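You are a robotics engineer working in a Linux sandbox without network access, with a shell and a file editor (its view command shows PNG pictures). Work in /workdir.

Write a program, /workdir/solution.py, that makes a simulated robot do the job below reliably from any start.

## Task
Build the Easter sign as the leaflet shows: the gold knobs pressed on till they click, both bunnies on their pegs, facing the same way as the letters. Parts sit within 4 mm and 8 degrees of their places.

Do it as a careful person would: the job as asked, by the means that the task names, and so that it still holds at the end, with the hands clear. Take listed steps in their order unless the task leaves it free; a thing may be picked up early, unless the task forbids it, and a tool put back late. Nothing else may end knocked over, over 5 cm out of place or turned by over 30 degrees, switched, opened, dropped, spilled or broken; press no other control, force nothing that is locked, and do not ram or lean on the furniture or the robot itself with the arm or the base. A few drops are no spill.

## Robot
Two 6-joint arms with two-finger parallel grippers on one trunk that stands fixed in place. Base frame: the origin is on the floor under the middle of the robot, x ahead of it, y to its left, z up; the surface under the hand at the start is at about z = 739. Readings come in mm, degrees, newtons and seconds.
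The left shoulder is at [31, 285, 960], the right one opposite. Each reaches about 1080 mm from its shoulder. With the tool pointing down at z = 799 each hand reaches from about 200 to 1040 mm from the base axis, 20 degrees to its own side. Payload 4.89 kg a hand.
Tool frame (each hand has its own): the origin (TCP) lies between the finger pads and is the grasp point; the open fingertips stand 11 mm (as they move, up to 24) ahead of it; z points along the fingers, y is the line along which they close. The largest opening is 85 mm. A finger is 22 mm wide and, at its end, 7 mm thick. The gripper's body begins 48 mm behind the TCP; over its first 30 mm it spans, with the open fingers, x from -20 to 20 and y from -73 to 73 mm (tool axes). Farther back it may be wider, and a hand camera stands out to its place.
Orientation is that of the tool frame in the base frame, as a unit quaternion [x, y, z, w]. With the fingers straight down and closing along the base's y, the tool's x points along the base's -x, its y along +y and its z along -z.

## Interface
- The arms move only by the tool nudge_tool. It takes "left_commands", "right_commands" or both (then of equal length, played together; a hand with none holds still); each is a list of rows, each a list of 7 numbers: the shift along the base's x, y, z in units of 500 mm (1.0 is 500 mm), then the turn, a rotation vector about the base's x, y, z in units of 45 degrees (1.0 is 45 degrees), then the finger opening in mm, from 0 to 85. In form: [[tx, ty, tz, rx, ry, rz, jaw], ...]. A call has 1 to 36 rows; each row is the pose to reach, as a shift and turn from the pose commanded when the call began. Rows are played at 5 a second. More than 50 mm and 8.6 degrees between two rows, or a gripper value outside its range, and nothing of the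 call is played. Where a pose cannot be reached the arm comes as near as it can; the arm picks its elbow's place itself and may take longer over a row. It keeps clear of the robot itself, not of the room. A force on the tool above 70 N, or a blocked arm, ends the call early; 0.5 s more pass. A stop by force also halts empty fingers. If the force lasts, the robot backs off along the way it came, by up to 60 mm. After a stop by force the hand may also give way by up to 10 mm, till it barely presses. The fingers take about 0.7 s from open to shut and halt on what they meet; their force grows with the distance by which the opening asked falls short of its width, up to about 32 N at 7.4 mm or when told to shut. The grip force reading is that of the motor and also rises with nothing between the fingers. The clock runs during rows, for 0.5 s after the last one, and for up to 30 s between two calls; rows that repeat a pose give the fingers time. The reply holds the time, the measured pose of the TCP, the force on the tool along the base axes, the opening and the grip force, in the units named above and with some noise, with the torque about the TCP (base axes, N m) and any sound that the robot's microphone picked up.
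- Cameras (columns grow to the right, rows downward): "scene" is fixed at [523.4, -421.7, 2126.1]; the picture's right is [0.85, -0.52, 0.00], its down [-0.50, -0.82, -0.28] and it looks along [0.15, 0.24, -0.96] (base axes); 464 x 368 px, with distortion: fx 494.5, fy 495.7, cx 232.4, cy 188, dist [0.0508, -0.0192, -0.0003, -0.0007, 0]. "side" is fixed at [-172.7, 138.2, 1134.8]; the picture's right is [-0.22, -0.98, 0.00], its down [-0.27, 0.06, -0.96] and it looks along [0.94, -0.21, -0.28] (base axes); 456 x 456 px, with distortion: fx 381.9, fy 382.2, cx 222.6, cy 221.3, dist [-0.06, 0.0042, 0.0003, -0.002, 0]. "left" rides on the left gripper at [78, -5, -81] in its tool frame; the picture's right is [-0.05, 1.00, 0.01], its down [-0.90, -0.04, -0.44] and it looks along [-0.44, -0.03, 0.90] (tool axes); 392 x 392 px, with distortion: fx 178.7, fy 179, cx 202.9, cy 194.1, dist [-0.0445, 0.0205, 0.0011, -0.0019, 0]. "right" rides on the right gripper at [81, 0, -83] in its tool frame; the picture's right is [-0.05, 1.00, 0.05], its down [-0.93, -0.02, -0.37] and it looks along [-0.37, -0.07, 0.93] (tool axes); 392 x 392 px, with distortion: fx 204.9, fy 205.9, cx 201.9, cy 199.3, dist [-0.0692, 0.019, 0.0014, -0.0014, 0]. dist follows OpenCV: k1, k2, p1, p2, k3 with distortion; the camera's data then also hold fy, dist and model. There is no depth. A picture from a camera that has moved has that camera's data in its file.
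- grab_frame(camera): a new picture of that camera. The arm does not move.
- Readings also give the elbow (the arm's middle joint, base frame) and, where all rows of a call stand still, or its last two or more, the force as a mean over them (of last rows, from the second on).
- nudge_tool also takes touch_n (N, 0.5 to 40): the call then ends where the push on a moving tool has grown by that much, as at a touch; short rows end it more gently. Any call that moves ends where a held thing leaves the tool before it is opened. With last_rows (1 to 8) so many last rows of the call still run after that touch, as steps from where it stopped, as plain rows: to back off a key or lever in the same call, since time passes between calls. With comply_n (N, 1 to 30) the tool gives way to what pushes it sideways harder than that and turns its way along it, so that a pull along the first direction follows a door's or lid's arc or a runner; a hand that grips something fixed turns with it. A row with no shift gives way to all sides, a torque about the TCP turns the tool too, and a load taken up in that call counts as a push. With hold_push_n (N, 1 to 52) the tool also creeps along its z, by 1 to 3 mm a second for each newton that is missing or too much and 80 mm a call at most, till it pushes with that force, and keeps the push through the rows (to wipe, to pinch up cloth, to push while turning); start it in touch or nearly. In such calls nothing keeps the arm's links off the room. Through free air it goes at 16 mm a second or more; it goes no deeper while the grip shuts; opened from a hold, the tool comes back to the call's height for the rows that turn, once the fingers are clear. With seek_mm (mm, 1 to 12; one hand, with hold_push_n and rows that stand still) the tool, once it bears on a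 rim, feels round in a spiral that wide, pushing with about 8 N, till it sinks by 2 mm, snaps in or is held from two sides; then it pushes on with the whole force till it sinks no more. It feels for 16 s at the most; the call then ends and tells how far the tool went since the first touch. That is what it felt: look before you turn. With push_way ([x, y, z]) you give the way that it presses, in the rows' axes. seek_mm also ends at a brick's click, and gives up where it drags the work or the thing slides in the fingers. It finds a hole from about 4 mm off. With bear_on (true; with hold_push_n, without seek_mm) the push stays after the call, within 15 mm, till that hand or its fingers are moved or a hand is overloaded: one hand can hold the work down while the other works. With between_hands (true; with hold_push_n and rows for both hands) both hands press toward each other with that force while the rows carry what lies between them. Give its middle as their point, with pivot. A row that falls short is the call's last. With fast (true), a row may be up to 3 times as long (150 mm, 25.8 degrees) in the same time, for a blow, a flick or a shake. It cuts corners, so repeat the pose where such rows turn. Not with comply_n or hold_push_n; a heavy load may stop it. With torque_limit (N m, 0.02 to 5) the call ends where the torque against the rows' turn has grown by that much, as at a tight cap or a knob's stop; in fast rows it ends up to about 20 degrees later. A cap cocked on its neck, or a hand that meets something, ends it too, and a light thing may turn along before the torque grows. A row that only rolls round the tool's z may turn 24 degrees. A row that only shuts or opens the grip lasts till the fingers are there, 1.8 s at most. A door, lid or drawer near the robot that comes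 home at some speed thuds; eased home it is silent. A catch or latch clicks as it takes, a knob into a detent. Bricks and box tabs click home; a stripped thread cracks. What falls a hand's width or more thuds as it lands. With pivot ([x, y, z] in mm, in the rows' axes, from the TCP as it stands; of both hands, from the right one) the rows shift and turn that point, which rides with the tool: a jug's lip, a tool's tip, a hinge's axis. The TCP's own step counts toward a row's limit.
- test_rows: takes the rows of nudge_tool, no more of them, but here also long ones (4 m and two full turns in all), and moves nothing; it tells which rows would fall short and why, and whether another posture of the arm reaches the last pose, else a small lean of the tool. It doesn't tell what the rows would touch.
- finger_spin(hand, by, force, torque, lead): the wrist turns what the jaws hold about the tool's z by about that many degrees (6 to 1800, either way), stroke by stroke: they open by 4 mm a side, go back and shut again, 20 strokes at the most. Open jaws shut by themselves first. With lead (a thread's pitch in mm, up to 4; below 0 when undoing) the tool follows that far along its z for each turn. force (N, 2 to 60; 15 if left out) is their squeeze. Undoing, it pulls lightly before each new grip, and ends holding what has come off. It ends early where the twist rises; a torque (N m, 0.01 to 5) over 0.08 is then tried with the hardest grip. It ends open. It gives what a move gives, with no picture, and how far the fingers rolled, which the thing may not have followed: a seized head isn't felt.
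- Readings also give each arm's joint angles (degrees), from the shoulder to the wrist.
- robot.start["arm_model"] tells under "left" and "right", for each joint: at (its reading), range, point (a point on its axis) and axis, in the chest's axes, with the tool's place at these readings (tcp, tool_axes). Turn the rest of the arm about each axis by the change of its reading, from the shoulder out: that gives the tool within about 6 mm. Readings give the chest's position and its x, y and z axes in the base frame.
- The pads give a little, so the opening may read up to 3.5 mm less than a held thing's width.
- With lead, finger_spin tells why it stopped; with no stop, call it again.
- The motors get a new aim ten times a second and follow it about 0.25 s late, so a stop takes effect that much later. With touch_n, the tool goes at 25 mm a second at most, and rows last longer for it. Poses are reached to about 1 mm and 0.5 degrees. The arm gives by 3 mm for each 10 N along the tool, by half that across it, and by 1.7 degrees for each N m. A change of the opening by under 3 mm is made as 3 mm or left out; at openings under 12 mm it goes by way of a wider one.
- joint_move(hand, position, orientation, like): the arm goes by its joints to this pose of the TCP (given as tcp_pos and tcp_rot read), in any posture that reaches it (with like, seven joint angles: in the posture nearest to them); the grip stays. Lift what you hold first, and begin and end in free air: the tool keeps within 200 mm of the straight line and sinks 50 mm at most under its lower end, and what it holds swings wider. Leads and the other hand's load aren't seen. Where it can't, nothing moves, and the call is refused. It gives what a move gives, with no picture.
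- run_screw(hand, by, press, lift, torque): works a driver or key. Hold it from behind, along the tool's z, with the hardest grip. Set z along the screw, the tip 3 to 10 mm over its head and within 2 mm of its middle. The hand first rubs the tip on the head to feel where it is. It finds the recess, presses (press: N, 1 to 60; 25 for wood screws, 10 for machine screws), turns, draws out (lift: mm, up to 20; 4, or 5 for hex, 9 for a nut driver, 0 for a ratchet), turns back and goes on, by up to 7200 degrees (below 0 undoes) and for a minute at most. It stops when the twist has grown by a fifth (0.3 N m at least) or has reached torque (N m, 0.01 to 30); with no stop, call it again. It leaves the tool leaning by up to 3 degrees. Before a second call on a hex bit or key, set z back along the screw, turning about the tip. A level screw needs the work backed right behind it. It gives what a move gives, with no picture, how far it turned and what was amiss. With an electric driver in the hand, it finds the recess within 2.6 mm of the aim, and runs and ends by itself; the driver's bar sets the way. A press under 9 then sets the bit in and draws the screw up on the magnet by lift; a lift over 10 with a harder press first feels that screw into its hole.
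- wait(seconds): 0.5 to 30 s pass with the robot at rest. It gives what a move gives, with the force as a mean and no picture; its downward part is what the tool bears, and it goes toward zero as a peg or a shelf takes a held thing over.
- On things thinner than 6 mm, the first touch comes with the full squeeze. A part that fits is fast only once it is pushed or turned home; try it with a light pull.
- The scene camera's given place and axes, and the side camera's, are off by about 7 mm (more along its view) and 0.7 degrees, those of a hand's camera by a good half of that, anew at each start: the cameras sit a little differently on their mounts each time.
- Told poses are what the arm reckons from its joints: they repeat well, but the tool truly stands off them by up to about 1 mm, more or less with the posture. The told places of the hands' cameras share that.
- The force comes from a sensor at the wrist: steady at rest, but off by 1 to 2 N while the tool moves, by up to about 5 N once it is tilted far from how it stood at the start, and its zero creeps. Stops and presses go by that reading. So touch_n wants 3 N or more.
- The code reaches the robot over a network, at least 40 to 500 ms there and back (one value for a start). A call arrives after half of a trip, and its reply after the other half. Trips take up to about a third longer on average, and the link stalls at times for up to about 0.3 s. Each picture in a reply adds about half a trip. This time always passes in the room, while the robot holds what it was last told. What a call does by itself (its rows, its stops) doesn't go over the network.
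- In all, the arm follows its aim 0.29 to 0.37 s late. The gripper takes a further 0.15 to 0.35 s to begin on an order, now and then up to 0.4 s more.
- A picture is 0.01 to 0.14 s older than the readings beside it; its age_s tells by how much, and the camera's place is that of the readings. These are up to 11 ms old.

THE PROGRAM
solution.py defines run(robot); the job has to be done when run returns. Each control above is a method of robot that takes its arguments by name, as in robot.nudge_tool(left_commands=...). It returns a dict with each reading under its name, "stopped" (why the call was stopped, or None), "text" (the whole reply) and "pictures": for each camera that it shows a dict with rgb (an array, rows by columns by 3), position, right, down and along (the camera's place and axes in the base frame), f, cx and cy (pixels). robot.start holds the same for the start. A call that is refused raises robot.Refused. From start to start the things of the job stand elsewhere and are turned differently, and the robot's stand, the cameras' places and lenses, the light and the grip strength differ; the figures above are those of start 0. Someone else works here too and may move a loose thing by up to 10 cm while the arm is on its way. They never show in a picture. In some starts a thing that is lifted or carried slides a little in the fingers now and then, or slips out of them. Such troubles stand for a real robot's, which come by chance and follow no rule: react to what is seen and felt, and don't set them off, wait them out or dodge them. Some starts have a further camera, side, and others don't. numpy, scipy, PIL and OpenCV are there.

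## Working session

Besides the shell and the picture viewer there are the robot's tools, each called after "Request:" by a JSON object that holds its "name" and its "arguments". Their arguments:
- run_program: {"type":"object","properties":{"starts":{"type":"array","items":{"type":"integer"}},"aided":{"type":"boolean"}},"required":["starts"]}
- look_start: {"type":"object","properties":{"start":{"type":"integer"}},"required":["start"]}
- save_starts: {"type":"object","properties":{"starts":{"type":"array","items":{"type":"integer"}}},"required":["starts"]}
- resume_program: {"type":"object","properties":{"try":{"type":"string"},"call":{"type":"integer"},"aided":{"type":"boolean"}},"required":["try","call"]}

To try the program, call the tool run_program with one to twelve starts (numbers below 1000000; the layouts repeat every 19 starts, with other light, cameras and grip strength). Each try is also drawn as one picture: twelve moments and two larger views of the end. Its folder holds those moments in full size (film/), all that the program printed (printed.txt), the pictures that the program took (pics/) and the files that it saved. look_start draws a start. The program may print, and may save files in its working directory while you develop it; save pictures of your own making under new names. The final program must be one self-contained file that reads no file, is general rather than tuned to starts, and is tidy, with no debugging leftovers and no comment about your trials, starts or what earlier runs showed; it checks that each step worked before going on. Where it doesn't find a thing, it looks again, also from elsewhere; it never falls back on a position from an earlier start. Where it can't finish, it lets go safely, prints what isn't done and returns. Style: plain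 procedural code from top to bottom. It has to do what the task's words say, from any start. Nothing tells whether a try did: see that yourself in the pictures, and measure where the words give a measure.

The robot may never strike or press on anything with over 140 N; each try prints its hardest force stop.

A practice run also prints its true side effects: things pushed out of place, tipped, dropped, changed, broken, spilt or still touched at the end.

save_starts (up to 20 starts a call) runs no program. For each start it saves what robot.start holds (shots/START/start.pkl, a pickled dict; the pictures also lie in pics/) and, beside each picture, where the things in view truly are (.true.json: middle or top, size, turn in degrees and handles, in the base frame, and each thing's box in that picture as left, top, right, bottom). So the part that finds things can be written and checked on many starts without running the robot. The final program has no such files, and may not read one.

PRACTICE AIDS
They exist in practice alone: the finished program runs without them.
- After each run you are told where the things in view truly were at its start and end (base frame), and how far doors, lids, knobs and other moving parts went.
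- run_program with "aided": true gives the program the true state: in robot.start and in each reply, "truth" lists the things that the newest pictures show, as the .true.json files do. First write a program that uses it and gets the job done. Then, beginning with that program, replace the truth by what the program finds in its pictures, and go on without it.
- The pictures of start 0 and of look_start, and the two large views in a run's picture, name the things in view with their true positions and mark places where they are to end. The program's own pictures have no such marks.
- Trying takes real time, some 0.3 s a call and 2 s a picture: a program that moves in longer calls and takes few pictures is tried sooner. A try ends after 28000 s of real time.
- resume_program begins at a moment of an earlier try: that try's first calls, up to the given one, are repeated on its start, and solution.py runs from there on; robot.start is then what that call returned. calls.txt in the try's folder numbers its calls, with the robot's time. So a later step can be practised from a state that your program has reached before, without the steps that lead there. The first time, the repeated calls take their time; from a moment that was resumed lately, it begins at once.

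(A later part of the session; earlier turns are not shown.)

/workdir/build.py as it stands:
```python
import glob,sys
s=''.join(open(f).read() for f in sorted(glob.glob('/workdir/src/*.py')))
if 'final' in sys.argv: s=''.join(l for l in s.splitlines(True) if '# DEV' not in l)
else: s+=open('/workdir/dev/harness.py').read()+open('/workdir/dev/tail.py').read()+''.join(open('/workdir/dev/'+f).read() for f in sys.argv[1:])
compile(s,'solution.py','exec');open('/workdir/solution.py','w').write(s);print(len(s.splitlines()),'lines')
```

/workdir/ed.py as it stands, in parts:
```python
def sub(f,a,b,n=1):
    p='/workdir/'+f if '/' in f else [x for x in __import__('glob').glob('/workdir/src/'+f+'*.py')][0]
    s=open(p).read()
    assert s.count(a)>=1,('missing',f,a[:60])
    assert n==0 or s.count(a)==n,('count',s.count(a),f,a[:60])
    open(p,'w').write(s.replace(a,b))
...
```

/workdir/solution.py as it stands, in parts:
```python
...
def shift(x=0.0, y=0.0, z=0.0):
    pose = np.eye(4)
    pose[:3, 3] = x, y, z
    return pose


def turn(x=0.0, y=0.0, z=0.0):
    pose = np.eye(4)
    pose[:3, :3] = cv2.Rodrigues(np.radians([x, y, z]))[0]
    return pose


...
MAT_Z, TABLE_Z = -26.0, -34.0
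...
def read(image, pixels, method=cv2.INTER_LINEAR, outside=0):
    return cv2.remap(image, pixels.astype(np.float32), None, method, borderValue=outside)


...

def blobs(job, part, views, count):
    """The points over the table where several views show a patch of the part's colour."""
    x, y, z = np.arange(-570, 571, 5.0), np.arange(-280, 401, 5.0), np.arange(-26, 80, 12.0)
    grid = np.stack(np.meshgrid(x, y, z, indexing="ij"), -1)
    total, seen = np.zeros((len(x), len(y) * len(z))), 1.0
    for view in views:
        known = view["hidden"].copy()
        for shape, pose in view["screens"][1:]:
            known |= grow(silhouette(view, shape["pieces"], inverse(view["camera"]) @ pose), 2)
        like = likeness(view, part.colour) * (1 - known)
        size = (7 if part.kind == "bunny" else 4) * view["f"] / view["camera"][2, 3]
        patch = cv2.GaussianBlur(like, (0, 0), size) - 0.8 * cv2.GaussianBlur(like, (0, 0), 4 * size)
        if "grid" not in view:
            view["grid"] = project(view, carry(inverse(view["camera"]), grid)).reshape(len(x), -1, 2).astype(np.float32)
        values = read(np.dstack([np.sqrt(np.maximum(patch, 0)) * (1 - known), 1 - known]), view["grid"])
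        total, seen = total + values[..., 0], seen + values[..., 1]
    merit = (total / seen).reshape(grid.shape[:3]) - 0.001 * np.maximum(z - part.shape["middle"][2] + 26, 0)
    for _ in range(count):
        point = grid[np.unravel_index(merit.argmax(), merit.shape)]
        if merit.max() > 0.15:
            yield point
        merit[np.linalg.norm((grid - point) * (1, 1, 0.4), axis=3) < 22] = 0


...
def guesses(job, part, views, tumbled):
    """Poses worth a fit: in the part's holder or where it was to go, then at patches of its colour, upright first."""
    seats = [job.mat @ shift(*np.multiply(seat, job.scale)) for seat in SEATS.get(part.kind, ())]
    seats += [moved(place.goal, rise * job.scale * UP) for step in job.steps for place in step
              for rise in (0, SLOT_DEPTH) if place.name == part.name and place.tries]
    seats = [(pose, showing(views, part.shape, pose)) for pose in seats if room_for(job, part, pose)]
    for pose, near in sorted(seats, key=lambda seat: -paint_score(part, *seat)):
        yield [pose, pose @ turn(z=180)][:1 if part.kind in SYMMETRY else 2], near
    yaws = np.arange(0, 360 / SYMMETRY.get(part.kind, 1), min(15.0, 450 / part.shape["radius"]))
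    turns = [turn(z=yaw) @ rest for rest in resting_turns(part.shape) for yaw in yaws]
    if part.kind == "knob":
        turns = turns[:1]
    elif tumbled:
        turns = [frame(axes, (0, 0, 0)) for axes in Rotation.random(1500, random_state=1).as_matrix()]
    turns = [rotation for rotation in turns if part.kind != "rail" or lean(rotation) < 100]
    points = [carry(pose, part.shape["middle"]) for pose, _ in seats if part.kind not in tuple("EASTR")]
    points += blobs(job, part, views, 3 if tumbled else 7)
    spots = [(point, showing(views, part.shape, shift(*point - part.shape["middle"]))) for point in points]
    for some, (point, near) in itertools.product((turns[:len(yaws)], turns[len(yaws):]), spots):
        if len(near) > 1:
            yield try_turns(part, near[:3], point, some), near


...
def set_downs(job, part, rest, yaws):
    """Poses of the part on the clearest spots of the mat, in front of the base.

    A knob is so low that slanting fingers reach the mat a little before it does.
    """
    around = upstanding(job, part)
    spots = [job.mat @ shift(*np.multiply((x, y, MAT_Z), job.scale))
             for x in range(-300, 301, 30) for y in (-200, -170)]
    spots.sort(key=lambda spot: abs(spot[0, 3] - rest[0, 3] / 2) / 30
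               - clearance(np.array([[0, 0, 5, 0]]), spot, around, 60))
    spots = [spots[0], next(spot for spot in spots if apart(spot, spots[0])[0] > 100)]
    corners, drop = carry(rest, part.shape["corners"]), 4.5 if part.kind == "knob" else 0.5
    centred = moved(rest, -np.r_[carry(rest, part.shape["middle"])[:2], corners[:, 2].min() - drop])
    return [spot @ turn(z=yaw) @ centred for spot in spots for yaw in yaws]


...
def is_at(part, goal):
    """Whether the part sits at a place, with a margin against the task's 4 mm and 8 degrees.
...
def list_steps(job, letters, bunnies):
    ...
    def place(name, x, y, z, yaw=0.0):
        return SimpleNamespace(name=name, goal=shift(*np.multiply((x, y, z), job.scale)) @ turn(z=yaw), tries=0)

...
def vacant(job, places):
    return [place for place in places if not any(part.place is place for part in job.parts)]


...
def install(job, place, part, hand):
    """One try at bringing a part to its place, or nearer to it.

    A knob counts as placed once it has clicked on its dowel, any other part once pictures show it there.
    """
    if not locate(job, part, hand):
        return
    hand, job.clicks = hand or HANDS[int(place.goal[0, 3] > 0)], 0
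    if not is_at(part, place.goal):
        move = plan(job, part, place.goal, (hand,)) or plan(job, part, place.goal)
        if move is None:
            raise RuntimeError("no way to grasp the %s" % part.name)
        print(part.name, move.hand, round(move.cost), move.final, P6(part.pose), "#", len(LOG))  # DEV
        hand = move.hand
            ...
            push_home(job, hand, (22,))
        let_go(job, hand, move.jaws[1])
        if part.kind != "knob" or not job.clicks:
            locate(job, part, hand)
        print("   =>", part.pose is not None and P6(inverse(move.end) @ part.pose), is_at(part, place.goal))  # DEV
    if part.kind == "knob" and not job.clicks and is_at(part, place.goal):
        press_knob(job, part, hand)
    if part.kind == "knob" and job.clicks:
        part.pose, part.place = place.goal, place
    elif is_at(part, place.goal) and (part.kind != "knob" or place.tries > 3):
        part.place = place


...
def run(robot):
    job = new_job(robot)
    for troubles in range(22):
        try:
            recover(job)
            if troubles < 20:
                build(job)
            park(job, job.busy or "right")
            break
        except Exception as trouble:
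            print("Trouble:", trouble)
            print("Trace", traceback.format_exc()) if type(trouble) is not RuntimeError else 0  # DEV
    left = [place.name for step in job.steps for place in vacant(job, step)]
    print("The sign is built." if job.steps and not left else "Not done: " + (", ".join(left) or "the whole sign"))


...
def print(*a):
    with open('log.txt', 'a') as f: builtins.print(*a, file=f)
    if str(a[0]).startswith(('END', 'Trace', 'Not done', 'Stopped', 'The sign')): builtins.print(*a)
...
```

```bash
cd /workdir && cat src/c_vision.py && cat ed.py && sed -n 1,12p src/d_motion.py
```

```text
# ---------------------------------------------------------------- pictures and edge fitting

OPPONENT = np.array([[0.35, 0.35, 0.35], [1, -1, 0], [0.55, 0.55, -1.1]], np.float32)


def make_view(picture):
    view = dict(picture)
    axes = np.c_[picture["right"], picture["down"], picture["along"]]
    view["told"] = frame(Rotation.from_matrix(axes).as_matrix(), picture["position"])
    view["smooth"] = cv2.GaussianBlur(np.asarray(picture["rgb"], np.float32), (0, 0), 0.6)
    view["image"] = view["smooth"] @ OPPONENT.T
    view["hidden"] = np.zeros(view["image"].shape[:2], np.uint8)
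    return view


def project(view, points):
    """Pixels of points given in the camera's frame."""
    k1, k2, p1, p2, k3 = view.get("dist", np.zeros(5))
    z = np.maximum(points[..., 2], 1.0)
    x, y = points[..., 0] / z, points[..., 1] / z
    r = np.minimum(x * x + y * y, 2.5)
    gain = 1 + r * (k1 + r * (k2 + r * k3)) + 2 * np.clip(p1 * y + p2 * x, -0.01, 0.01)
    return np.stack([view["f"] * (x * gain + p2 * r) + view["cx"],
                     view.get("fy", view["f"]) * (y * gain + p1 * r) + view["cy"]], -1)


def read(image, pixels, method=cv2.INTER_LINEAR, outside=0):
    return cv2.remap(image, pixels.astype(np.float32), None, method, borderValue=outside)


def silhouette(view, pieces, pose, size=None, corner=(0, 0), zoom=1.0):
    mask = np.zeros(size or view["hidden"].shape, np.uint8)
    for piece in pieces:
        points = carry(pose, piece)
        if points[:, 2].max() > 10:
            pixels = np.clip((project(view, points) - corner) * zoom, -30000, 30000)
            cv2.fillConvexPoly(mask, cv2.convexHull(np.round(pixels * 8).astype(np.int32)), 1, shift=3)
    return mask


def grow(mask, by):
    disc = cv2.getStructuringElement(cv2.MORPH_ELLIPSE, (2 * abs(by) + 1,) * 2)
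    return (cv2.dilate if by > 0 else cv2.erode)(mask, disc)


def seen_edges(shape, pose, view):
    """Indices of the shape's edge points that show in the view; pose takes the shape to the camera."""
    sight = inverse(pose)[:3, 3] - shape["points"]
    left, right = ((unit(sight) * shape[side]).sum(1) for side in ("left", "right"))
    sharp = ((shape["left"] * shape["right"]).sum(1) < 0.6) | (shape["owner"] < 0)
    index = np.flatnonzero((left * right < 0) | (sharp & (np.minimum(left, right) > 0.25)))
    points = carry(pose, shape["points"][index])
    pixels = project(view, points)
    limit = np.array(view["hidden"].shape[::-1]) - 7
    inside = (points[:, 2] > 20) & (pixels.min(1) > 6) & (pixels < limit).all(1)
    index, pixels = index[inside], np.round(pixels[inside]).astype(int)
    index = index[view["hidden"][pixels[:, 1], pixels[:, 0]] == 0]
    index = index[~blocked(shape, shape["points"][index], sight[index])]
    for other, place in view.get("screens", ()):
        into = inverse(place) @ view["camera"]
        points = carry(into @ pose, shape["points"][index])
        ways = into[:3, 3] - points
        if (np.linalg.norm(np.cross(unit(ways), into[:3, 3] - other["middle"]), axis=1) < other["radius"]).any():
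            index = index[~blocked(other, points, ways)]
    return index


def match_edges(shape, pose, view, reach):
    """For each edge point in view, the likeliest edge of the picture within about reach pixels."""
    index = seen_edges(shape, pose, view)
    if len(index) < 3:
        return None
    points = shape["points"][index]
    pixels = project(view, carry(pose, points))
    along = project(view, carry(pose, points + shape["along"][index] * shape["length"][index, None])) - pixels
    span = np.minimum(np.linalg.norm(along, axis=1), 4) / 3
    along = unit(along)
    normal = np.c_[-along[:, 1], along[:, 0]]
    offsets = np.arange(-np.ceil(2 * reach + 2), np.ceil(2 * reach + 2) + 0.1, 0.5)
    line = pixels[:, None] + offsets[:, None] * normal[:, None]
    before, middle, after = (read(view["image"], line + k * along[:, None], cv2.INTER_CUBIC) for k in (-1, 0, 1))
    profile = (before + middle + after) / 3
    slope = np.linalg.norm(profile[:, 2:] - profile[:, :-2], axis=2)
    askew = np.linalg.norm(after - before, axis=2)[:, 2:-2] / 2
    peak, offsets = slope[:, 1:-1], offsets[2:-2]
    clarity = peak ** 2 / (peak ** 2 + 16 + 2 * askew ** 2) * (peak >= slope[:, :-2]) * (peak > slope[:, 2:])
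    best = (clarity * np.sqrt(peak) * np.exp(-0.5 * (offsets / reach) ** 2)).argmax(1)
    row = np.arange(len(best))
    a, b, c = (slope[row, best + k] for k in range(3))
    offset = offsets[best] + 0.25 * np.clip((c - a) / np.maximum(2 * b - a - c, 1e-6), -1, 1)
    return {"view": view, "points": points, "normal": normal, "span": span, "weight": span * clarity[row, best],
            "offset": offset, "goal": (pixels * normal).sum(1) + offset}


def adjust(terms, values, prior, spread, reach, rounds=2):
    """Robust least squares; each term is matched edges and the pose that the values give their shape."""
    values, spread = np.array(values, float), np.array(spread, float)
    free = np.flatnonzero(spread)
    for _ in range(rounds):
        stiffness = np.diag(spread[free] ** -2.0)
        pull = stiffness @ (prior - values)[free]
        trials = [values] + list(values + 1e-3 * np.eye(len(values))[free])
        for edges, pose_of in terms:
            if edges:
                pixels = project(edges["view"], np.array([carry(pose_of(x), edges["points"]) for x in trials]))
                miss = edges["goal"] - (pixels * edges["normal"]).sum(2)
                slope = (miss[0] - miss[1:]) * 1e3
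                weighted = slope * 4 * edges["weight"] / (1 + (miss[0] / (0.6 * reach)) ** 2)
                stiffness += weighted @ slope.T
                pull += weighted @ miss[0]
        values[free] += np.linalg.solve(stiffness, pull)
    return values


def fit(shape, pose, views, spread, reaches=(3, 2, 1.5, 1, 1), about=None):
    """Moves a shape onto the views' edges. spread tells how far it may shift and turn in the frame about."""
    about = shift(*carry(pose, shape["middle"])) if about is None else about
    rest = inverse(about) @ pose
    values = np.zeros(6)
    for reach in reaches:
        terms = []
        for view in views:
            def pose_of(x, camera=inverse(view["camera"]) @ about):
                return camera @ twist(x) @ rest
            terms.append((match_edges(shape, pose_of(values), view, reach), pose_of))
        values = adjust(terms, values, np.zeros(6), spread, reach)
    return about @ twist(values) @ rest


def edge_support(shape, pose, views, slack=0.8):
    """How much of the shape's edges the views bear out, and how much of them they should show."""
    borne, length = 0.0, 0.0
    for view in views:
        edges = match_edges(shape, inverse(view["camera"]) @ pose, view, slack)
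        if edges:
            borne += edges["weight"] @ np.exp(-0.5 * (edges["offset"] / slack) ** 2)
            length += edges["span"].sum()
    return borne, length


def edge_score(shape, pose, views):
    borne, length = edge_support(shape, pose, views)
    return borne / (length + 3)


def some_edges(shape, chosen):
    """The shape with only the chosen edge points counting."""
    return dict(shape, length=shape["length"] * chosen)


def spot_base(view, guess, extent, grain, yaws, scales):
    """Matches the base's outline and slots against a plan of the view. Gives a score, the pose and the size."""
    line = np.arange(-extent, extent + 0.1, grain)
    plan = np.dstack([*np.meshgrid(line, line), np.zeros((len(line),) * 2)])
    rgb = read(view["smooth"], project(view, carry(inverse(view["told"]) @ guess, plan)))
    warmth = (rgb[..., 0] - rgb[..., 1]) / (rgb[..., 0] + rgb[..., 1] + 30)
    lit = grow(grow(rgb[..., 0], int(11 / grain)), -int(11 / grain))
    hollow = (lit - rgb[..., 0]) / (lit + 30)
    half = int(240 / grain)
    best = (-np.inf, guess, 1.0)
    for yaw, scale in itertools.product(yaws, scales):
        def draw(outlines):
            canvas = np.zeros((2 * half + 1,) * 2, np.uint8)
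            corners = [carry(turn(z=yaw), outline)[:, :2] * scale / grain + half for outline in outlines]
            cv2.fillPoly(canvas, [np.round(c * 8).astype(np.int32) for c in corners], 1, shift=3)
            return canvas.astype(np.float32) / canvas.sum(dtype=np.float32)
        plate = draw([rectangle(0, 0, 396, 116, 0)])
        border = draw([rectangle(0, 0, 404, 124, 0), rectangle(0, -8, 434, 166, 0)])
        outline = cv2.matchTemplate(warmth, plate - border, cv2.TM_CCORR)
        slots = cv2.matchTemplate(hollow, draw(BASE_RIMS) - plate, cv2.TM_CCORR)
        _, score, _, at = cv2.minMaxLoc(np.maximum(outline, 0) * np.maximum(slots + 0.05, 0))
        if score > best[0]:
            best = (score, guess @ shift(*((np.array(at) + half) * grain - extent)) @ turn(z=yaw), scale)
    return best
def sub(f,a,b,n=1):
    p='/workdir/'+f if '/' in f else [x for x in __import__('glob').glob('/workdir/src/'+f+'*.py')][0]
    s=open(p).read()
    assert s.count(a)>=1,('missing',f,a[:60])
    assert n==0 or s.count(a)==n,('count',s.count(a),f,a[:60])
    open(p,'w').write(s.replace(a,b))
def func(f,name,text):
    import re,glob
    p=glob.glob('/workdir/src/'+f+'*.py')[0];s=open(p).read()
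    m=re.search(r'^def '+name+r'\(.*?(?=^\n\n|\Z)',s,re.S|re.M);assert m,name
    open(p,'w').write(s[:m.start()]+text.strip('\n')+'\n'+s[m.end():] if text else s[:m.start()].rstrip('\n')+'\n'+s[m.end():])


# ---------------------------------------------------------------- reach and clearance

# The trunk, the other arm's shoulder and its parked hand, as opposite corners in the base frame, for the left arm.
OWN_BODY = np.array([[(-200, -650, 0), (160, 650, 805)], [(-200, -650, 0), (200, -210, 1500)],
                     [(-200, -650, 1100), (400, -250, 1800)]])


def pointing(yaw=0.0, tilt=0.0):
    """Fingers down with the camera toward the reader, tilted away from the camera, then turned."""
    return turn(z=yaw) @ turn(x=tilt) @ frame([[0, -1, 0], [-1, 0, 0], [0, 0, -1]], (0, 0, 0))
```

```bash
cd /workdir && cp -r src src_028 && python3 - <<'E'
from ed import *
sub('g_','''    spots = [job.mat @ shift(*np.multiply((x, y, MAT_Z), job.scale))
             for x in range(-300, 301, 30) for y in (-200, -170)]''','''    spots = [job.mat @ shift(*np.multiply((x, y, MAT_Z), job.scale))
             for x in range(-300, 301, 30) for y in (-200, -170) if abs(x) + probe[-1, 0] < 390]''')
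sub('i_','''        return SimpleNamespace(name=name, goal=shift(*np.multiply((x, y, z), job.scale)) @ turn(z=yaw), tries=0)''',
'''        goal = shift(*np.multiply((x, y, z), job.scale)) @ turn(z=yaw)
        return SimpleNamespace(name=name, goal=goal, tries=0, silent=False)''')
sub('i_','''        part.pose, part.place = place.goal, place
    elif is_at(part, place.goal) and (part.kind != "knob" or place.tries > 3):
        part.place = place
''','''        part.pose, part.place = place.goal, place
    elif is_at(part, place.goal) and (part.kind != "knob" or place.tries > 3):
        part.place, place.silent = place, part.kind == "knob"
''')
sub('i_','''    A knob counts as placed once it has clicked on its dowel, any other part once pictures show it there.
''','''    A knob counts as placed once it has clicked on its dowel, any other part once pictures show it there.
    A knob that sits on its dowel and stays silent however it is pressed is left there, and reported.
''')
sub('i_','''    left = [place.name for step in job.steps for place in vacant(job, step)]
''','''    left = [place.name for step in job.steps for place in vacant(job, step)]
    left += ["the click of a knob" for step in job.steps for place in step if place.silent]
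''')
E
awk 'length>120 && !/# DEV/' src/*.py; python3 build.py final
python3 - <<'E'
import ast,re,collections
s=open('/workdir/solution.py').read()
t=ast.parse(s)
names=collections.Counter(re.findall(r'[A-Za-z_]\w*',s))
top=[]
for n in t.body:
    if isinstance(n,ast.FunctionDef): top.append(n.name)
    elif isinstance(n,ast.Assign):
        for x in ast.walk(n.targets[0]):
            if isinstance(x,ast.Name): top.append(x.id)
    elif isinstance(n,(ast.Import,ast.ImportFrom)):
        top+= [a.asname or a.name for a in n.names]
print('unused top',[n for n in top if names[n]<2])
import builtins
# undefined globals
import dis,types
code=compile(s,'s','exec')
def walk(c):
    for i in dis.get_instructions(c):
        if i.opname=='LOAD_GLOBAL' and i.argval not in top and not hasattr(builtins,i.argval): print('undefined',i.argval,c.co_name)
    for k in c.co_consts:
        if isinstance(k,types.CodeType): walk(k)
walk(code)
for f in ast.walk(t):
    if isinstance(f,ast.FunctionDef):
        st={x.id for x in ast.walk(f) if isinstance(x,ast.Name) and isinstance(x.ctx,ast.Store)}|{a.arg for a in f.args.args}
        ld={x.id for x in ast.walk(f) if isinstance(x,ast.Name) and isinstance(x.ctx,ast.Load)}
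        if st-ld-{'_'}: print('unused',f.name,st-ld)
print([l for l in s.splitlines() if 'print(' in l or 'truth' in l or 'open(' in l])
E
```

```text
1875 lines
unused top []
unused blobs {'job', '_'}
['            print("Trouble:", trouble)', '    print("The sign is built." if job.steps and not left else "Not done: " + (", ".join(left) or "the whole sign"))']
```

```bash
cd /workdir && python3 - <<'E'
from ed import *
sub('e_','def blobs(job, part, views, count):','def blobs(part, views, count):')
sub('e_','blobs(job, part, views, 3','blobs(part, views, 3')
E
grep -n "blobs" src/*.py *.py | grep -v solution | head; python3 build.py final; cp solution.py final_029.py
```

```text
src/e_find.py:81:def blobs(part, views, count):
src/e_find.py:262:    points += blobs(part, views, 3 if tumbled else 7)
t41.py:7:    V=screened(job,V,p);print(r,len(V),[tuple(int(x) for x in q) for q in blobs(job,p,V,7)])
1875 lines
```

Request:
{"name": "run_program", "arguments": {"starts": [100,101,102,103,104,105]}}

```text
start 100: the program ran to its end; ended at 1400 s after 551 calls; force stops 0; side effects: none; picture: runs/029_start100/film.png
truly, at the start (base frame, mm): fence post middle [748.0, 214.0, 785.0], turned 92.0 degrees; fence post middle [683.0, 218.0, 785.0], turned -99.0 degrees; fence rail middle [533.0, -117.0, 754.0], turned 80.0 degrees; fence picket middle [750.0, 129.0, 800.0], turned -94.0 degrees; fence picket middle [705.0, 132.0, 800.0], turned -94.0 degrees; fence picket middle [660.0, 134.0, 800.0], turned -94.0 degrees; fence picket middle [616.0, 137.0, 800.0], turned -94.0 degrees; fence picket middle [557.0, 131.0, 800.0], turned -105.0 degrees; pink letter middle [640.0, -399.0, 772.0], turned -95.0 degrees; yellow letter middle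 [810.0, -435.0, 740.0], turned 110.0 degrees; green letter middle [787.0, -406.0, 750.0], turned 170.0 degrees; blue letter middle [778.0, -501.0, 764.0], turned 106.0 degrees; purple letter middle [483.0, -497.0, 772.0], turned 48.0 degrees; orange letter middle [502.0, -441.0, 772.0], turned 131.0 degrees; black bunny middle [438.0, -424.0, 771.0], turned 101.0 degrees; beige bunny middle [474.0, 119.0, 771.0], turned 35.0 degrees
truly, at the end (base frame, mm): fence post middle [721.0, -7.0, 797.0], turned 87.0 degrees; fence post middle [704.0, -270.0, 797.0], turned -93.0 degrees; fence rail middle [712.0, -138.0, 826.0], turned 86.0 degrees; fence picket middle [714.0, -93.0, 812.0], turned -94.0 degrees; fence picket middle [717.0, -47.0, 812.0], turned -94.0 degrees; fence picket middle [711.0, -139.0, 812.0], turned -94.0 degrees; fence picket middle [709.0, -185.0, 812.0], turned -94.0 degrees; fence picket middle [706.0, -230.0, 812.0], turned -93.0 degrees; pink letter middle [657.0, -30.0, 784.0], turned -93.0 degrees; yellow letter middle [654.0, -72.0, 784.0], turned -94.0 degrees; green letter middle [651.0, -114.0, 784.0], turned -93.0 degrees; blue letter middle [649.0, -156.0, 784.0], turned -93.0 degrees; purple letter middle [646.0, -197.0, 784.0], turned -94.0 degrees; orange letter middle [644.0, -239.0, 784.0], turned -94.0 degrees; black bunny middle [670.0, 34.0, 797.0], turned -3.0 degrees; beige bunny middle [649.0, -305.0, 797.0], turned -2.0 degrees
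The sign is built.

start 101: the program ran to its end; ended at 1362 s after 575 calls; force stops 0; side effects: none; picture: runs/029_start101/film.png
truly, at the start (base frame, mm): fence post middle [796.0, 424.0, 798.0], turned 98.0 degrees; fence post middle [732.0, 415.0, 798.0], turned 103.0 degrees; fence rail middle [664.0, 58.0, 771.0], turned 109.0 degrees; fence picket middle [815.0, 341.0, 813.0], turned -82.0 degrees; fence picket middle [773.0, 335.0, 813.0], turned -81.0 degrees; fence picket middle [726.0, 329.0, 813.0], turned -82.0 degrees; fence picket middle [682.0, 323.0, 813.0], turned -82.0 degrees; fence picket middle [638.0, 317.0, 813.0], turned -82.0 degrees; pink letter middle [924.0, -238.0, 785.0], turned -50.0 degrees; yellow letter middle [705.0, -216.0, 785.0], turned -72.0 degrees; green letter middle [961.0, -195.0, 777.0], turned -86.0 degrees; blue letter middle [823.0, -275.0, 785.0], turned 98.0 degrees; purple letter middle [812.0, -196.0, 785.0], turned -82.0 degrees; orange letter middle [698.0, -272.0, 785.0], turned -10.0 degrees; black bunny middle [636.0, -178.0, 784.0], turned -51.0 degrees; beige bunny middle [630.0, 382.0, 784.0], turned -169.0 degrees
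truly, at the end (base frame, mm): fence post middle [813.0, 202.0, 810.0], turned 99.0 degrees; fence post middle [849.0, -57.0, 810.0], turned 98.0 degrees; fence rail middle [831.0, 73.0, 839.0], turned 98.0 degrees; fence picket middle [825.0, 117.0, 825.0], turned -82.0 degrees; fence picket middle [819.0, 163.0, 825.0], turned -82.0 degrees; fence picket middle [830.0, 72.0, 825.0], turned -82.0 degrees; fence picket middle [837.0, 27.0, 825.0], turned -82.0 degrees; fence picket middle [843.0, -19.0, 825.0], turned -82.0 degrees; pink letter middle [756.0, 168.0, 797.0], turned -82.0 degrees; yellow letter middle [762.0, 125.0, 797.0], turned 98.0 degrees; green letter middle [767.0, 84.0, 797.0], turned -82.0 degrees; blue letter middle [773.0, 43.0, 797.0], turned -82.0 degrees; purple letter middle [778.0, 1.0, 797.0], turned -82.0 degrees; orange letter middle [784.0, -40.0, 797.0], turned -82.0 degrees; black bunny middle [755.0, 232.0, 810.0], turned 8.0 degrees; beige bunny middle [802.0, -103.0, 810.0], turned 8.0 degrees
The sign is built.

start 102: the program ran to its end; ended at 1197 s after 533 calls; force stops 0; side effects: none; picture: runs/029_start102/film.png
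truly, at the start (base frame, mm): fence post middle [707.0, 357.0, 790.0], turned 95.0 degrees; fence post middle [644.0, 352.0, 790.0], turned -170.0 degrees; fence rail middle [566.0, -15.0, 763.0], turned 101.0 degrees; fence picket middle [721.0, 276.0, 805.0], turned -85.0 degrees; fence picket middle [678.0, 272.0, 805.0], turned -85.0 degrees; fence picket middle [634.0, 268.0, 805.0], turned -85.0 degrees; fence picket middle [590.0, 265.0, 805.0], turned -85.0 degrees; fence picket middle [547.0, 261.0, 805.0], turned -85.0 degrees; pink letter middle [563.0, -304.0, 777.0], turned 10.0 degrees; yellow letter middle [768.0, -321.0, 777.0], turned -84.0 degrees; green letter middle [575.0, -377.0, 777.0], turned -18.0 degrees; blue letter middle [976.0, -323.0, 770.0], turned 121.0 degrees; purple letter middle [845.0, -303.0, 756.0], turned -178.0 degrees; orange letter middle [689.0, -250.0, 777.0], turned 95.0 degrees; black bunny middle [492.0, 357.0, 776.0], turned 127.0 degrees; beige bunny middle [482.0, -161.0, 776.0], turned -159.0 degrees
truly, at the end (base frame, mm): fence post middle [712.0, 140.0, 802.0], turned 95.0 degrees; fence post middle [733.0, -116.0, 802.0], turned -176.0 degrees; fence rail middle [722.0, 12.0, 830.0], turned 95.0 degrees; fence picket middle [718.0, 57.0, 817.0], turned -85.0 degrees; fence picket middle [714.0, 102.0, 817.0], turned -85.0 degrees; fence picket middle [722.0, 11.0, 817.0], turned -85.0 degrees; fence picket middle [726.0, -32.0, 817.0], turned -85.0 degrees; fence picket middle [729.0, -78.0, 817.0], turned -85.0 degrees; pink letter middle [654.0, 109.0, 789.0], turned -85.0 degrees; yellow letter middle [657.0, 68.0, 789.0], turned 94.0 degrees; green letter middle [661.0, 28.0, 789.0], turned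 -85.0 degrees; blue letter middle [664.0, -13.0, 789.0], turned -85.0 degrees; purple letter middle [667.0, -55.0, 789.0], turned -85.0 degrees; orange letter middle [670.0, -95.0, 789.0], turned -85.0 degrees; black bunny middle [657.0, 173.0, 802.0], turned 5.0 degrees; beige bunny middle [684.0, -157.0, 802.0], turned 5.0 degrees
The sign is built.

start 103: the program ran to its end; ended at 1312 s after 536 calls; force stops 0; side effects: none; picture: runs/029_start103/film.png
truly, at the start (base frame, mm): fence post middle [732.0, 153.0, 786.0], turned 82.0 degrees; fence post middle [670.0, 161.0, 786.0], turned -103.0 degrees; fence rail middle [527.0, -181.0, 760.0], turned 84.0 degrees; fence picket middle [728.0, 72.0, 801.0], turned -98.0 degrees; fence picket middle [685.0, 78.0, 801.0], turned -98.0 degrees; fence picket middle [643.0, 84.0, 801.0], turned -98.0 degrees; fence picket middle [600.0, 89.0, 801.0], turned -98.0 degrees; fence picket middle [558.0, 95.0, 801.0], turned -98.0 degrees; pink letter middle [732.0, -493.0, 743.0], turned -71.0 degrees; yellow letter middle [463.0, -423.0, 774.0], turned 86.0 degrees; green letter middle [646.0, -508.0, 774.0], turned -100.0 degrees; blue letter middle [701.0, -565.0, 767.0], turned 122.0 degrees; purple letter middle [713.0, -459.0, 767.0], turned 102.0 degrees; orange letter middle [459.0, -480.0, 774.0], turned 83.0 degrees; black bunny middle [717.0, 236.0, 766.0], turned 131.0 degrees; beige bunny middle [471.0, -91.0, 773.0], turned -8.0 degrees
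truly, at the end (base frame, mm): fence post middle [690.0, -56.0, 798.0], turned 82.0 degrees; fence post middle [656.0, -305.0, 798.0], turned -97.0 degrees; fence rail middle [672.0, -180.0, 826.0], turned 82.0 degrees; fence picket middle [678.0, -137.0, 813.0], turned -98.0 degrees; fence picket middle [684.0, -94.0, 813.0], turned -98.0 degrees; fence picket middle [672.0, -181.0, 813.0], turned -98.0 degrees; fence picket middle [667.0, -224.0, 813.0], turned -98.0 degrees; fence picket middle [660.0, -268.0, 813.0], turned -98.0 degrees; pink letter middle [627.0, -73.0, 786.0], turned -98.0 degrees; yellow letter middle [622.0, -113.0, 786.0], turned -98.0 degrees; green letter middle [617.0, -152.0, 786.0], turned -98.0 degrees; blue letter middle [611.0, -192.0, 786.0], turned -98.0 degrees; purple letter middle [606.0, -232.0, 786.0], turned -98.0 degrees; orange letter middle [601.0, -271.0, 786.0], turned -98.0 degrees; black bunny middle [644.0, -13.0, 798.0], turned -7.0 degrees; beige bunny middle [600.0, -334.0, 798.0], turned -8.0 degrees
The sign is built.

start 104: the program ran to its end; ended at 1249 s after 524 calls; force stops 0; side effects: none; picture: runs/029_start104/film.png
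truly, at the start (base frame, mm): fence post middle [706.0, 379.0, 794.0], turned 100.0 degrees; fence post middle [646.0, 368.0, 794.0], turned -75.0 degrees; fence rail middle [602.0, 8.0, 768.0], turned 95.0 degrees; fence picket middle [733.0, 302.0, 808.0], turned -80.0 degrees; fence picket middle [686.0, 294.0, 808.0], turned -80.0 degrees; fence picket middle [644.0, 286.0, 808.0], turned -80.0 degrees; fence picket middle [602.0, 279.0, 808.0], turned -80.0 degrees; fence picket middle [561.0, 271.0, 808.0], turned -80.0 degrees; pink letter middle [655.0, -330.0, 782.0], turned 8.0 degrees; yellow letter middle [846.0, -316.0, 782.0], turned 42.0 degrees; green letter middle [740.0, -330.0, 782.0], turned -131.0 degrees; blue letter middle [640.0, -280.0, 782.0], turned 0.0 degrees; purple letter middle [828.0, -269.0, 782.0], turned -79.0 degrees; orange letter middle [897.0, -229.0, 751.0], turned 92.0 degrees; black bunny middle [558.0, -177.0, 780.0], turned 128.0 degrees; beige bunny middle [507.0, 232.0, 780.0], turned -75.0 degrees
truly, at the end (base frame, mm): fence post middle [731.0, 170.0, 805.0], turned 101.0 degrees; fence post middle [775.0, -74.0, 805.0], turned -79.0 degrees; fence rail middle [752.0, 48.0, 833.0], turned 100.0 degrees; fence picket middle [745.0, 91.0, 819.0], turned -80.0 degrees; fence picket middle [737.0, 133.0, 819.0], turned -80.0 degrees; fence picket middle [752.0, 48.0, 819.0], turned -80.0 degrees; fence picket middle [760.0, 5.0, 819.0], turned -80.0 degrees; fence picket middle [767.0, -37.0, 819.0], turned -80.0 degrees; pink letter middle [677.0, 135.0, 793.0], turned -80.0 degrees; yellow letter middle [685.0, 95.0, 793.0], turned 100.0 degrees; green letter middle [692.0, 57.0, 793.0], turned -80.0 degrees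; blue letter middle [699.0, 18.0, 793.0], turned 100.0 degrees; purple letter middle [706.0, -20.0, 793.0], turned -80.0 degrees; orange letter middle [712.0, -59.0, 793.0], turned -80.0 degrees; black bunny middle [676.0, 196.0, 805.0], turned 11.0 degrees; beige bunny middle [732.0, -118.0, 805.0], turned 11.0 degrees
The sign is built.

start 105: the program ran to its end; ended at 1065 s after 487 calls; force stops 0; side effects: none; picture: runs/029_start105/film.png
truly, at the start (base frame, mm): fence post middle [891.0, 95.0, 784.0], turned 76.0 degrees; fence post middle [831.0, 110.0, 784.0], turned -105.0 degrees; fence rail middle [652.0, -193.0, 758.0], turned -104.0 degrees; fence picket middle [878.0, 15.0, 799.0], turned -104.0 degrees; fence picket middle [836.0, 25.0, 799.0], turned -104.0 degrees; fence picket middle [795.0, 36.0, 799.0], turned -104.0 degrees; fence picket middle [753.0, 46.0, 799.0], turned -104.0 degrees; fence picket middle [712.0, 57.0, 799.0], turned -104.0 degrees; pink letter middle [547.0, -488.0, 772.0], turned 116.0 degrees; yellow letter middle [653.0, -572.0, 772.0], turned 15.0 degrees; green letter middle [779.0, -605.0, 764.0], turned 32.0 degrees; blue letter middle [811.0, -548.0, 764.0], turned -36.0 degrees; purple letter middle [682.0, -460.0, 772.0], turned -102.0 degrees; orange letter middle [554.0, -539.0, 772.0], turned -110.0 degrees; black bunny middle [609.0, -44.0, 771.0], turned -94.0 degrees; beige bunny middle [559.0, -410.0, 771.0], turned -6.0 degrees
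truly, at the end (base frame, mm): fence post middle [826.0, -107.0, 796.0], turned 74.0 degrees; fence post middle [764.0, -351.0, 796.0], turned 166.0 degrees; fence rail middle [795.0, -229.0, 824.0], turned -104.0 degrees; fence picket middle [774.0, -313.0, 810.0], turned -104.0 degrees; fence picket middle [795.0, -228.0, 810.0], turned -104.0 degrees; fence picket middle [806.0, -187.0, 810.0], turned -104.0 degrees; fence picket middle [817.0, -144.0, 810.0], turned -104.0 degrees; fence picket middle [785.0, -272.0, 810.0], turned -104.0 degrees; pink letter middle [762.0, -118.0, 783.0], turned -104.0 degrees; yellow letter middle [753.0, -157.0, 783.0], turned 76.0 degrees; green letter middle [743.0, -195.0, 783.0], turned -104.0 degrees; blue letter middle [733.0, -234.0, 783.0], turned 76.0 degrees; purple letter middle [724.0, -272.0, 783.0], turned -104.0 degrees; orange letter middle [714.0, -311.0, 783.0], turned -104.0 degrees; black bunny middle [785.0, -61.0, 796.0], turned -14.0 degrees; beige bunny middle [706.0, -374.0, 796.0], turned -14.0 degrees
The sign is built.
```

```bash
cd /workdir && for r in runs/029_*; do echo $r; ls $r | tr '\n' ' '; echo; grep -c -i "snap" $r/calls.txt; grep -i -o -E "thud|crack|pop|left the tool" $r/calls.txt | sort | uniq -c; done; head -c 600 runs/029_start100/calls.txt; ls runs/029_start100/film
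```

```text
runs/029_start100
calls.txt film film.png pics printed.txt solution.py 
0
runs/029_start101
calls.txt film film.png pics printed.txt solution.py 
0
runs/029_start102
calls.txt film film.png pics printed.txt solution.py 
0
runs/029_start103
calls.txt film film.png pics printed.txt solution.py 
0
runs/029_start104
calls.txt film film.png pics printed.txt solution.py 
0
runs/029_start105
calls.txt film film.png pics printed.txt solution.py 
0
1 3.6 s nudge_tool
2 7.3 s nudge_tool
3 7.6 s grab_frame
4 12.1 s nudge_tool
5 12.4 s grab_frame
6 16.4 s nudge_tool
7 16.8 s grab_frame
8 20.6 s nudge_tool
9 21.0 s grab_frame
10 25.3 s nudge_tool
11 25.7 s grab_frame
12 30.2 s nudge_tool
13 32.5 s nudge_tool
14 34.9 s nudge_tool
15 37.6 s nudge_tool
16 40.0 s nudge_tool
17 42.8 s nudge_tool
18 43.1 s grab_frame
19 45.9 s nudge_tool
20 46.2 s grab_frame
21 49.0 s nudge_tool
22 49.3 s grab_frame
23 51.0 s nudge_tool
24 51.3 s grab_frame
25 53.1 s nudge_tool
26 53.4 s grab_frame
27 55.0 s nudge_tool
28 57.6 s nudge_tool
29 57.9 s grab_frame
30 00_0s.png
01_38s.png
02_73s.png
03_138s.png
04_234s.png
05_326s.png
06_457s.png
07_635s.png
08_831s.png
09_1030s.png
10_1207s.png
11_1400s.png
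```

View /workdir/runs/029_start100/film.png

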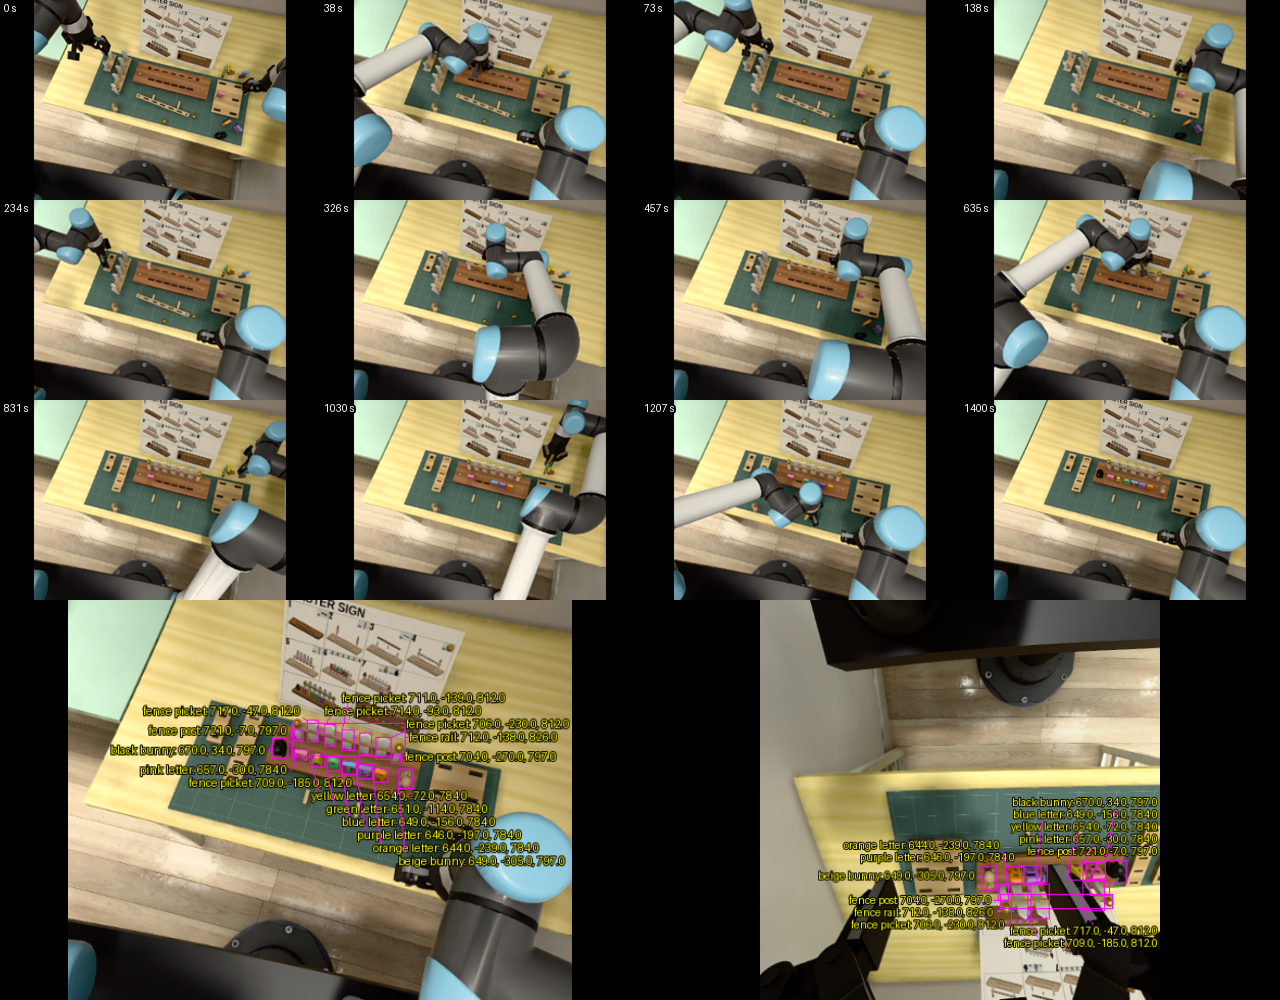

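```bash
cd /workdir && ls runs/029_start100/pics | tail -10; cat > endpics.py <<'E'
import sys,glob,cv2,numpy as np
rows=[]
for r in sorted(glob.glob('/workdir/runs/%s*'%sys.argv[1])):
    p=sorted(glob.glob(r+'/pics/*.png'))[-4:]
    ims=[cv2.rotate(cv2.imread(p[k]),cv2.ROTATE_180) for k in (1,2)]
    im=np.hstack(ims);cv2.putText(im,r.split('_')[-1],(5,20),0,0.6,(0,0,255),2);rows.append(im)
if len(rows)%2: rows.append(rows[0]*0)
cv2.imwrite('/workdir/v/a.png',np.vstack([np.hstack(rows[k:k+2]) for k in range(0,len(rows),2)]))
E
rm -f v/a.png; python3 endpics.py 029_
```

```text
598_right.json
598_right.png
601_left.json
601_left.png
603_left.json
603_left.png
606_right.json
606_right.png
608_right.json
608_right.png
```

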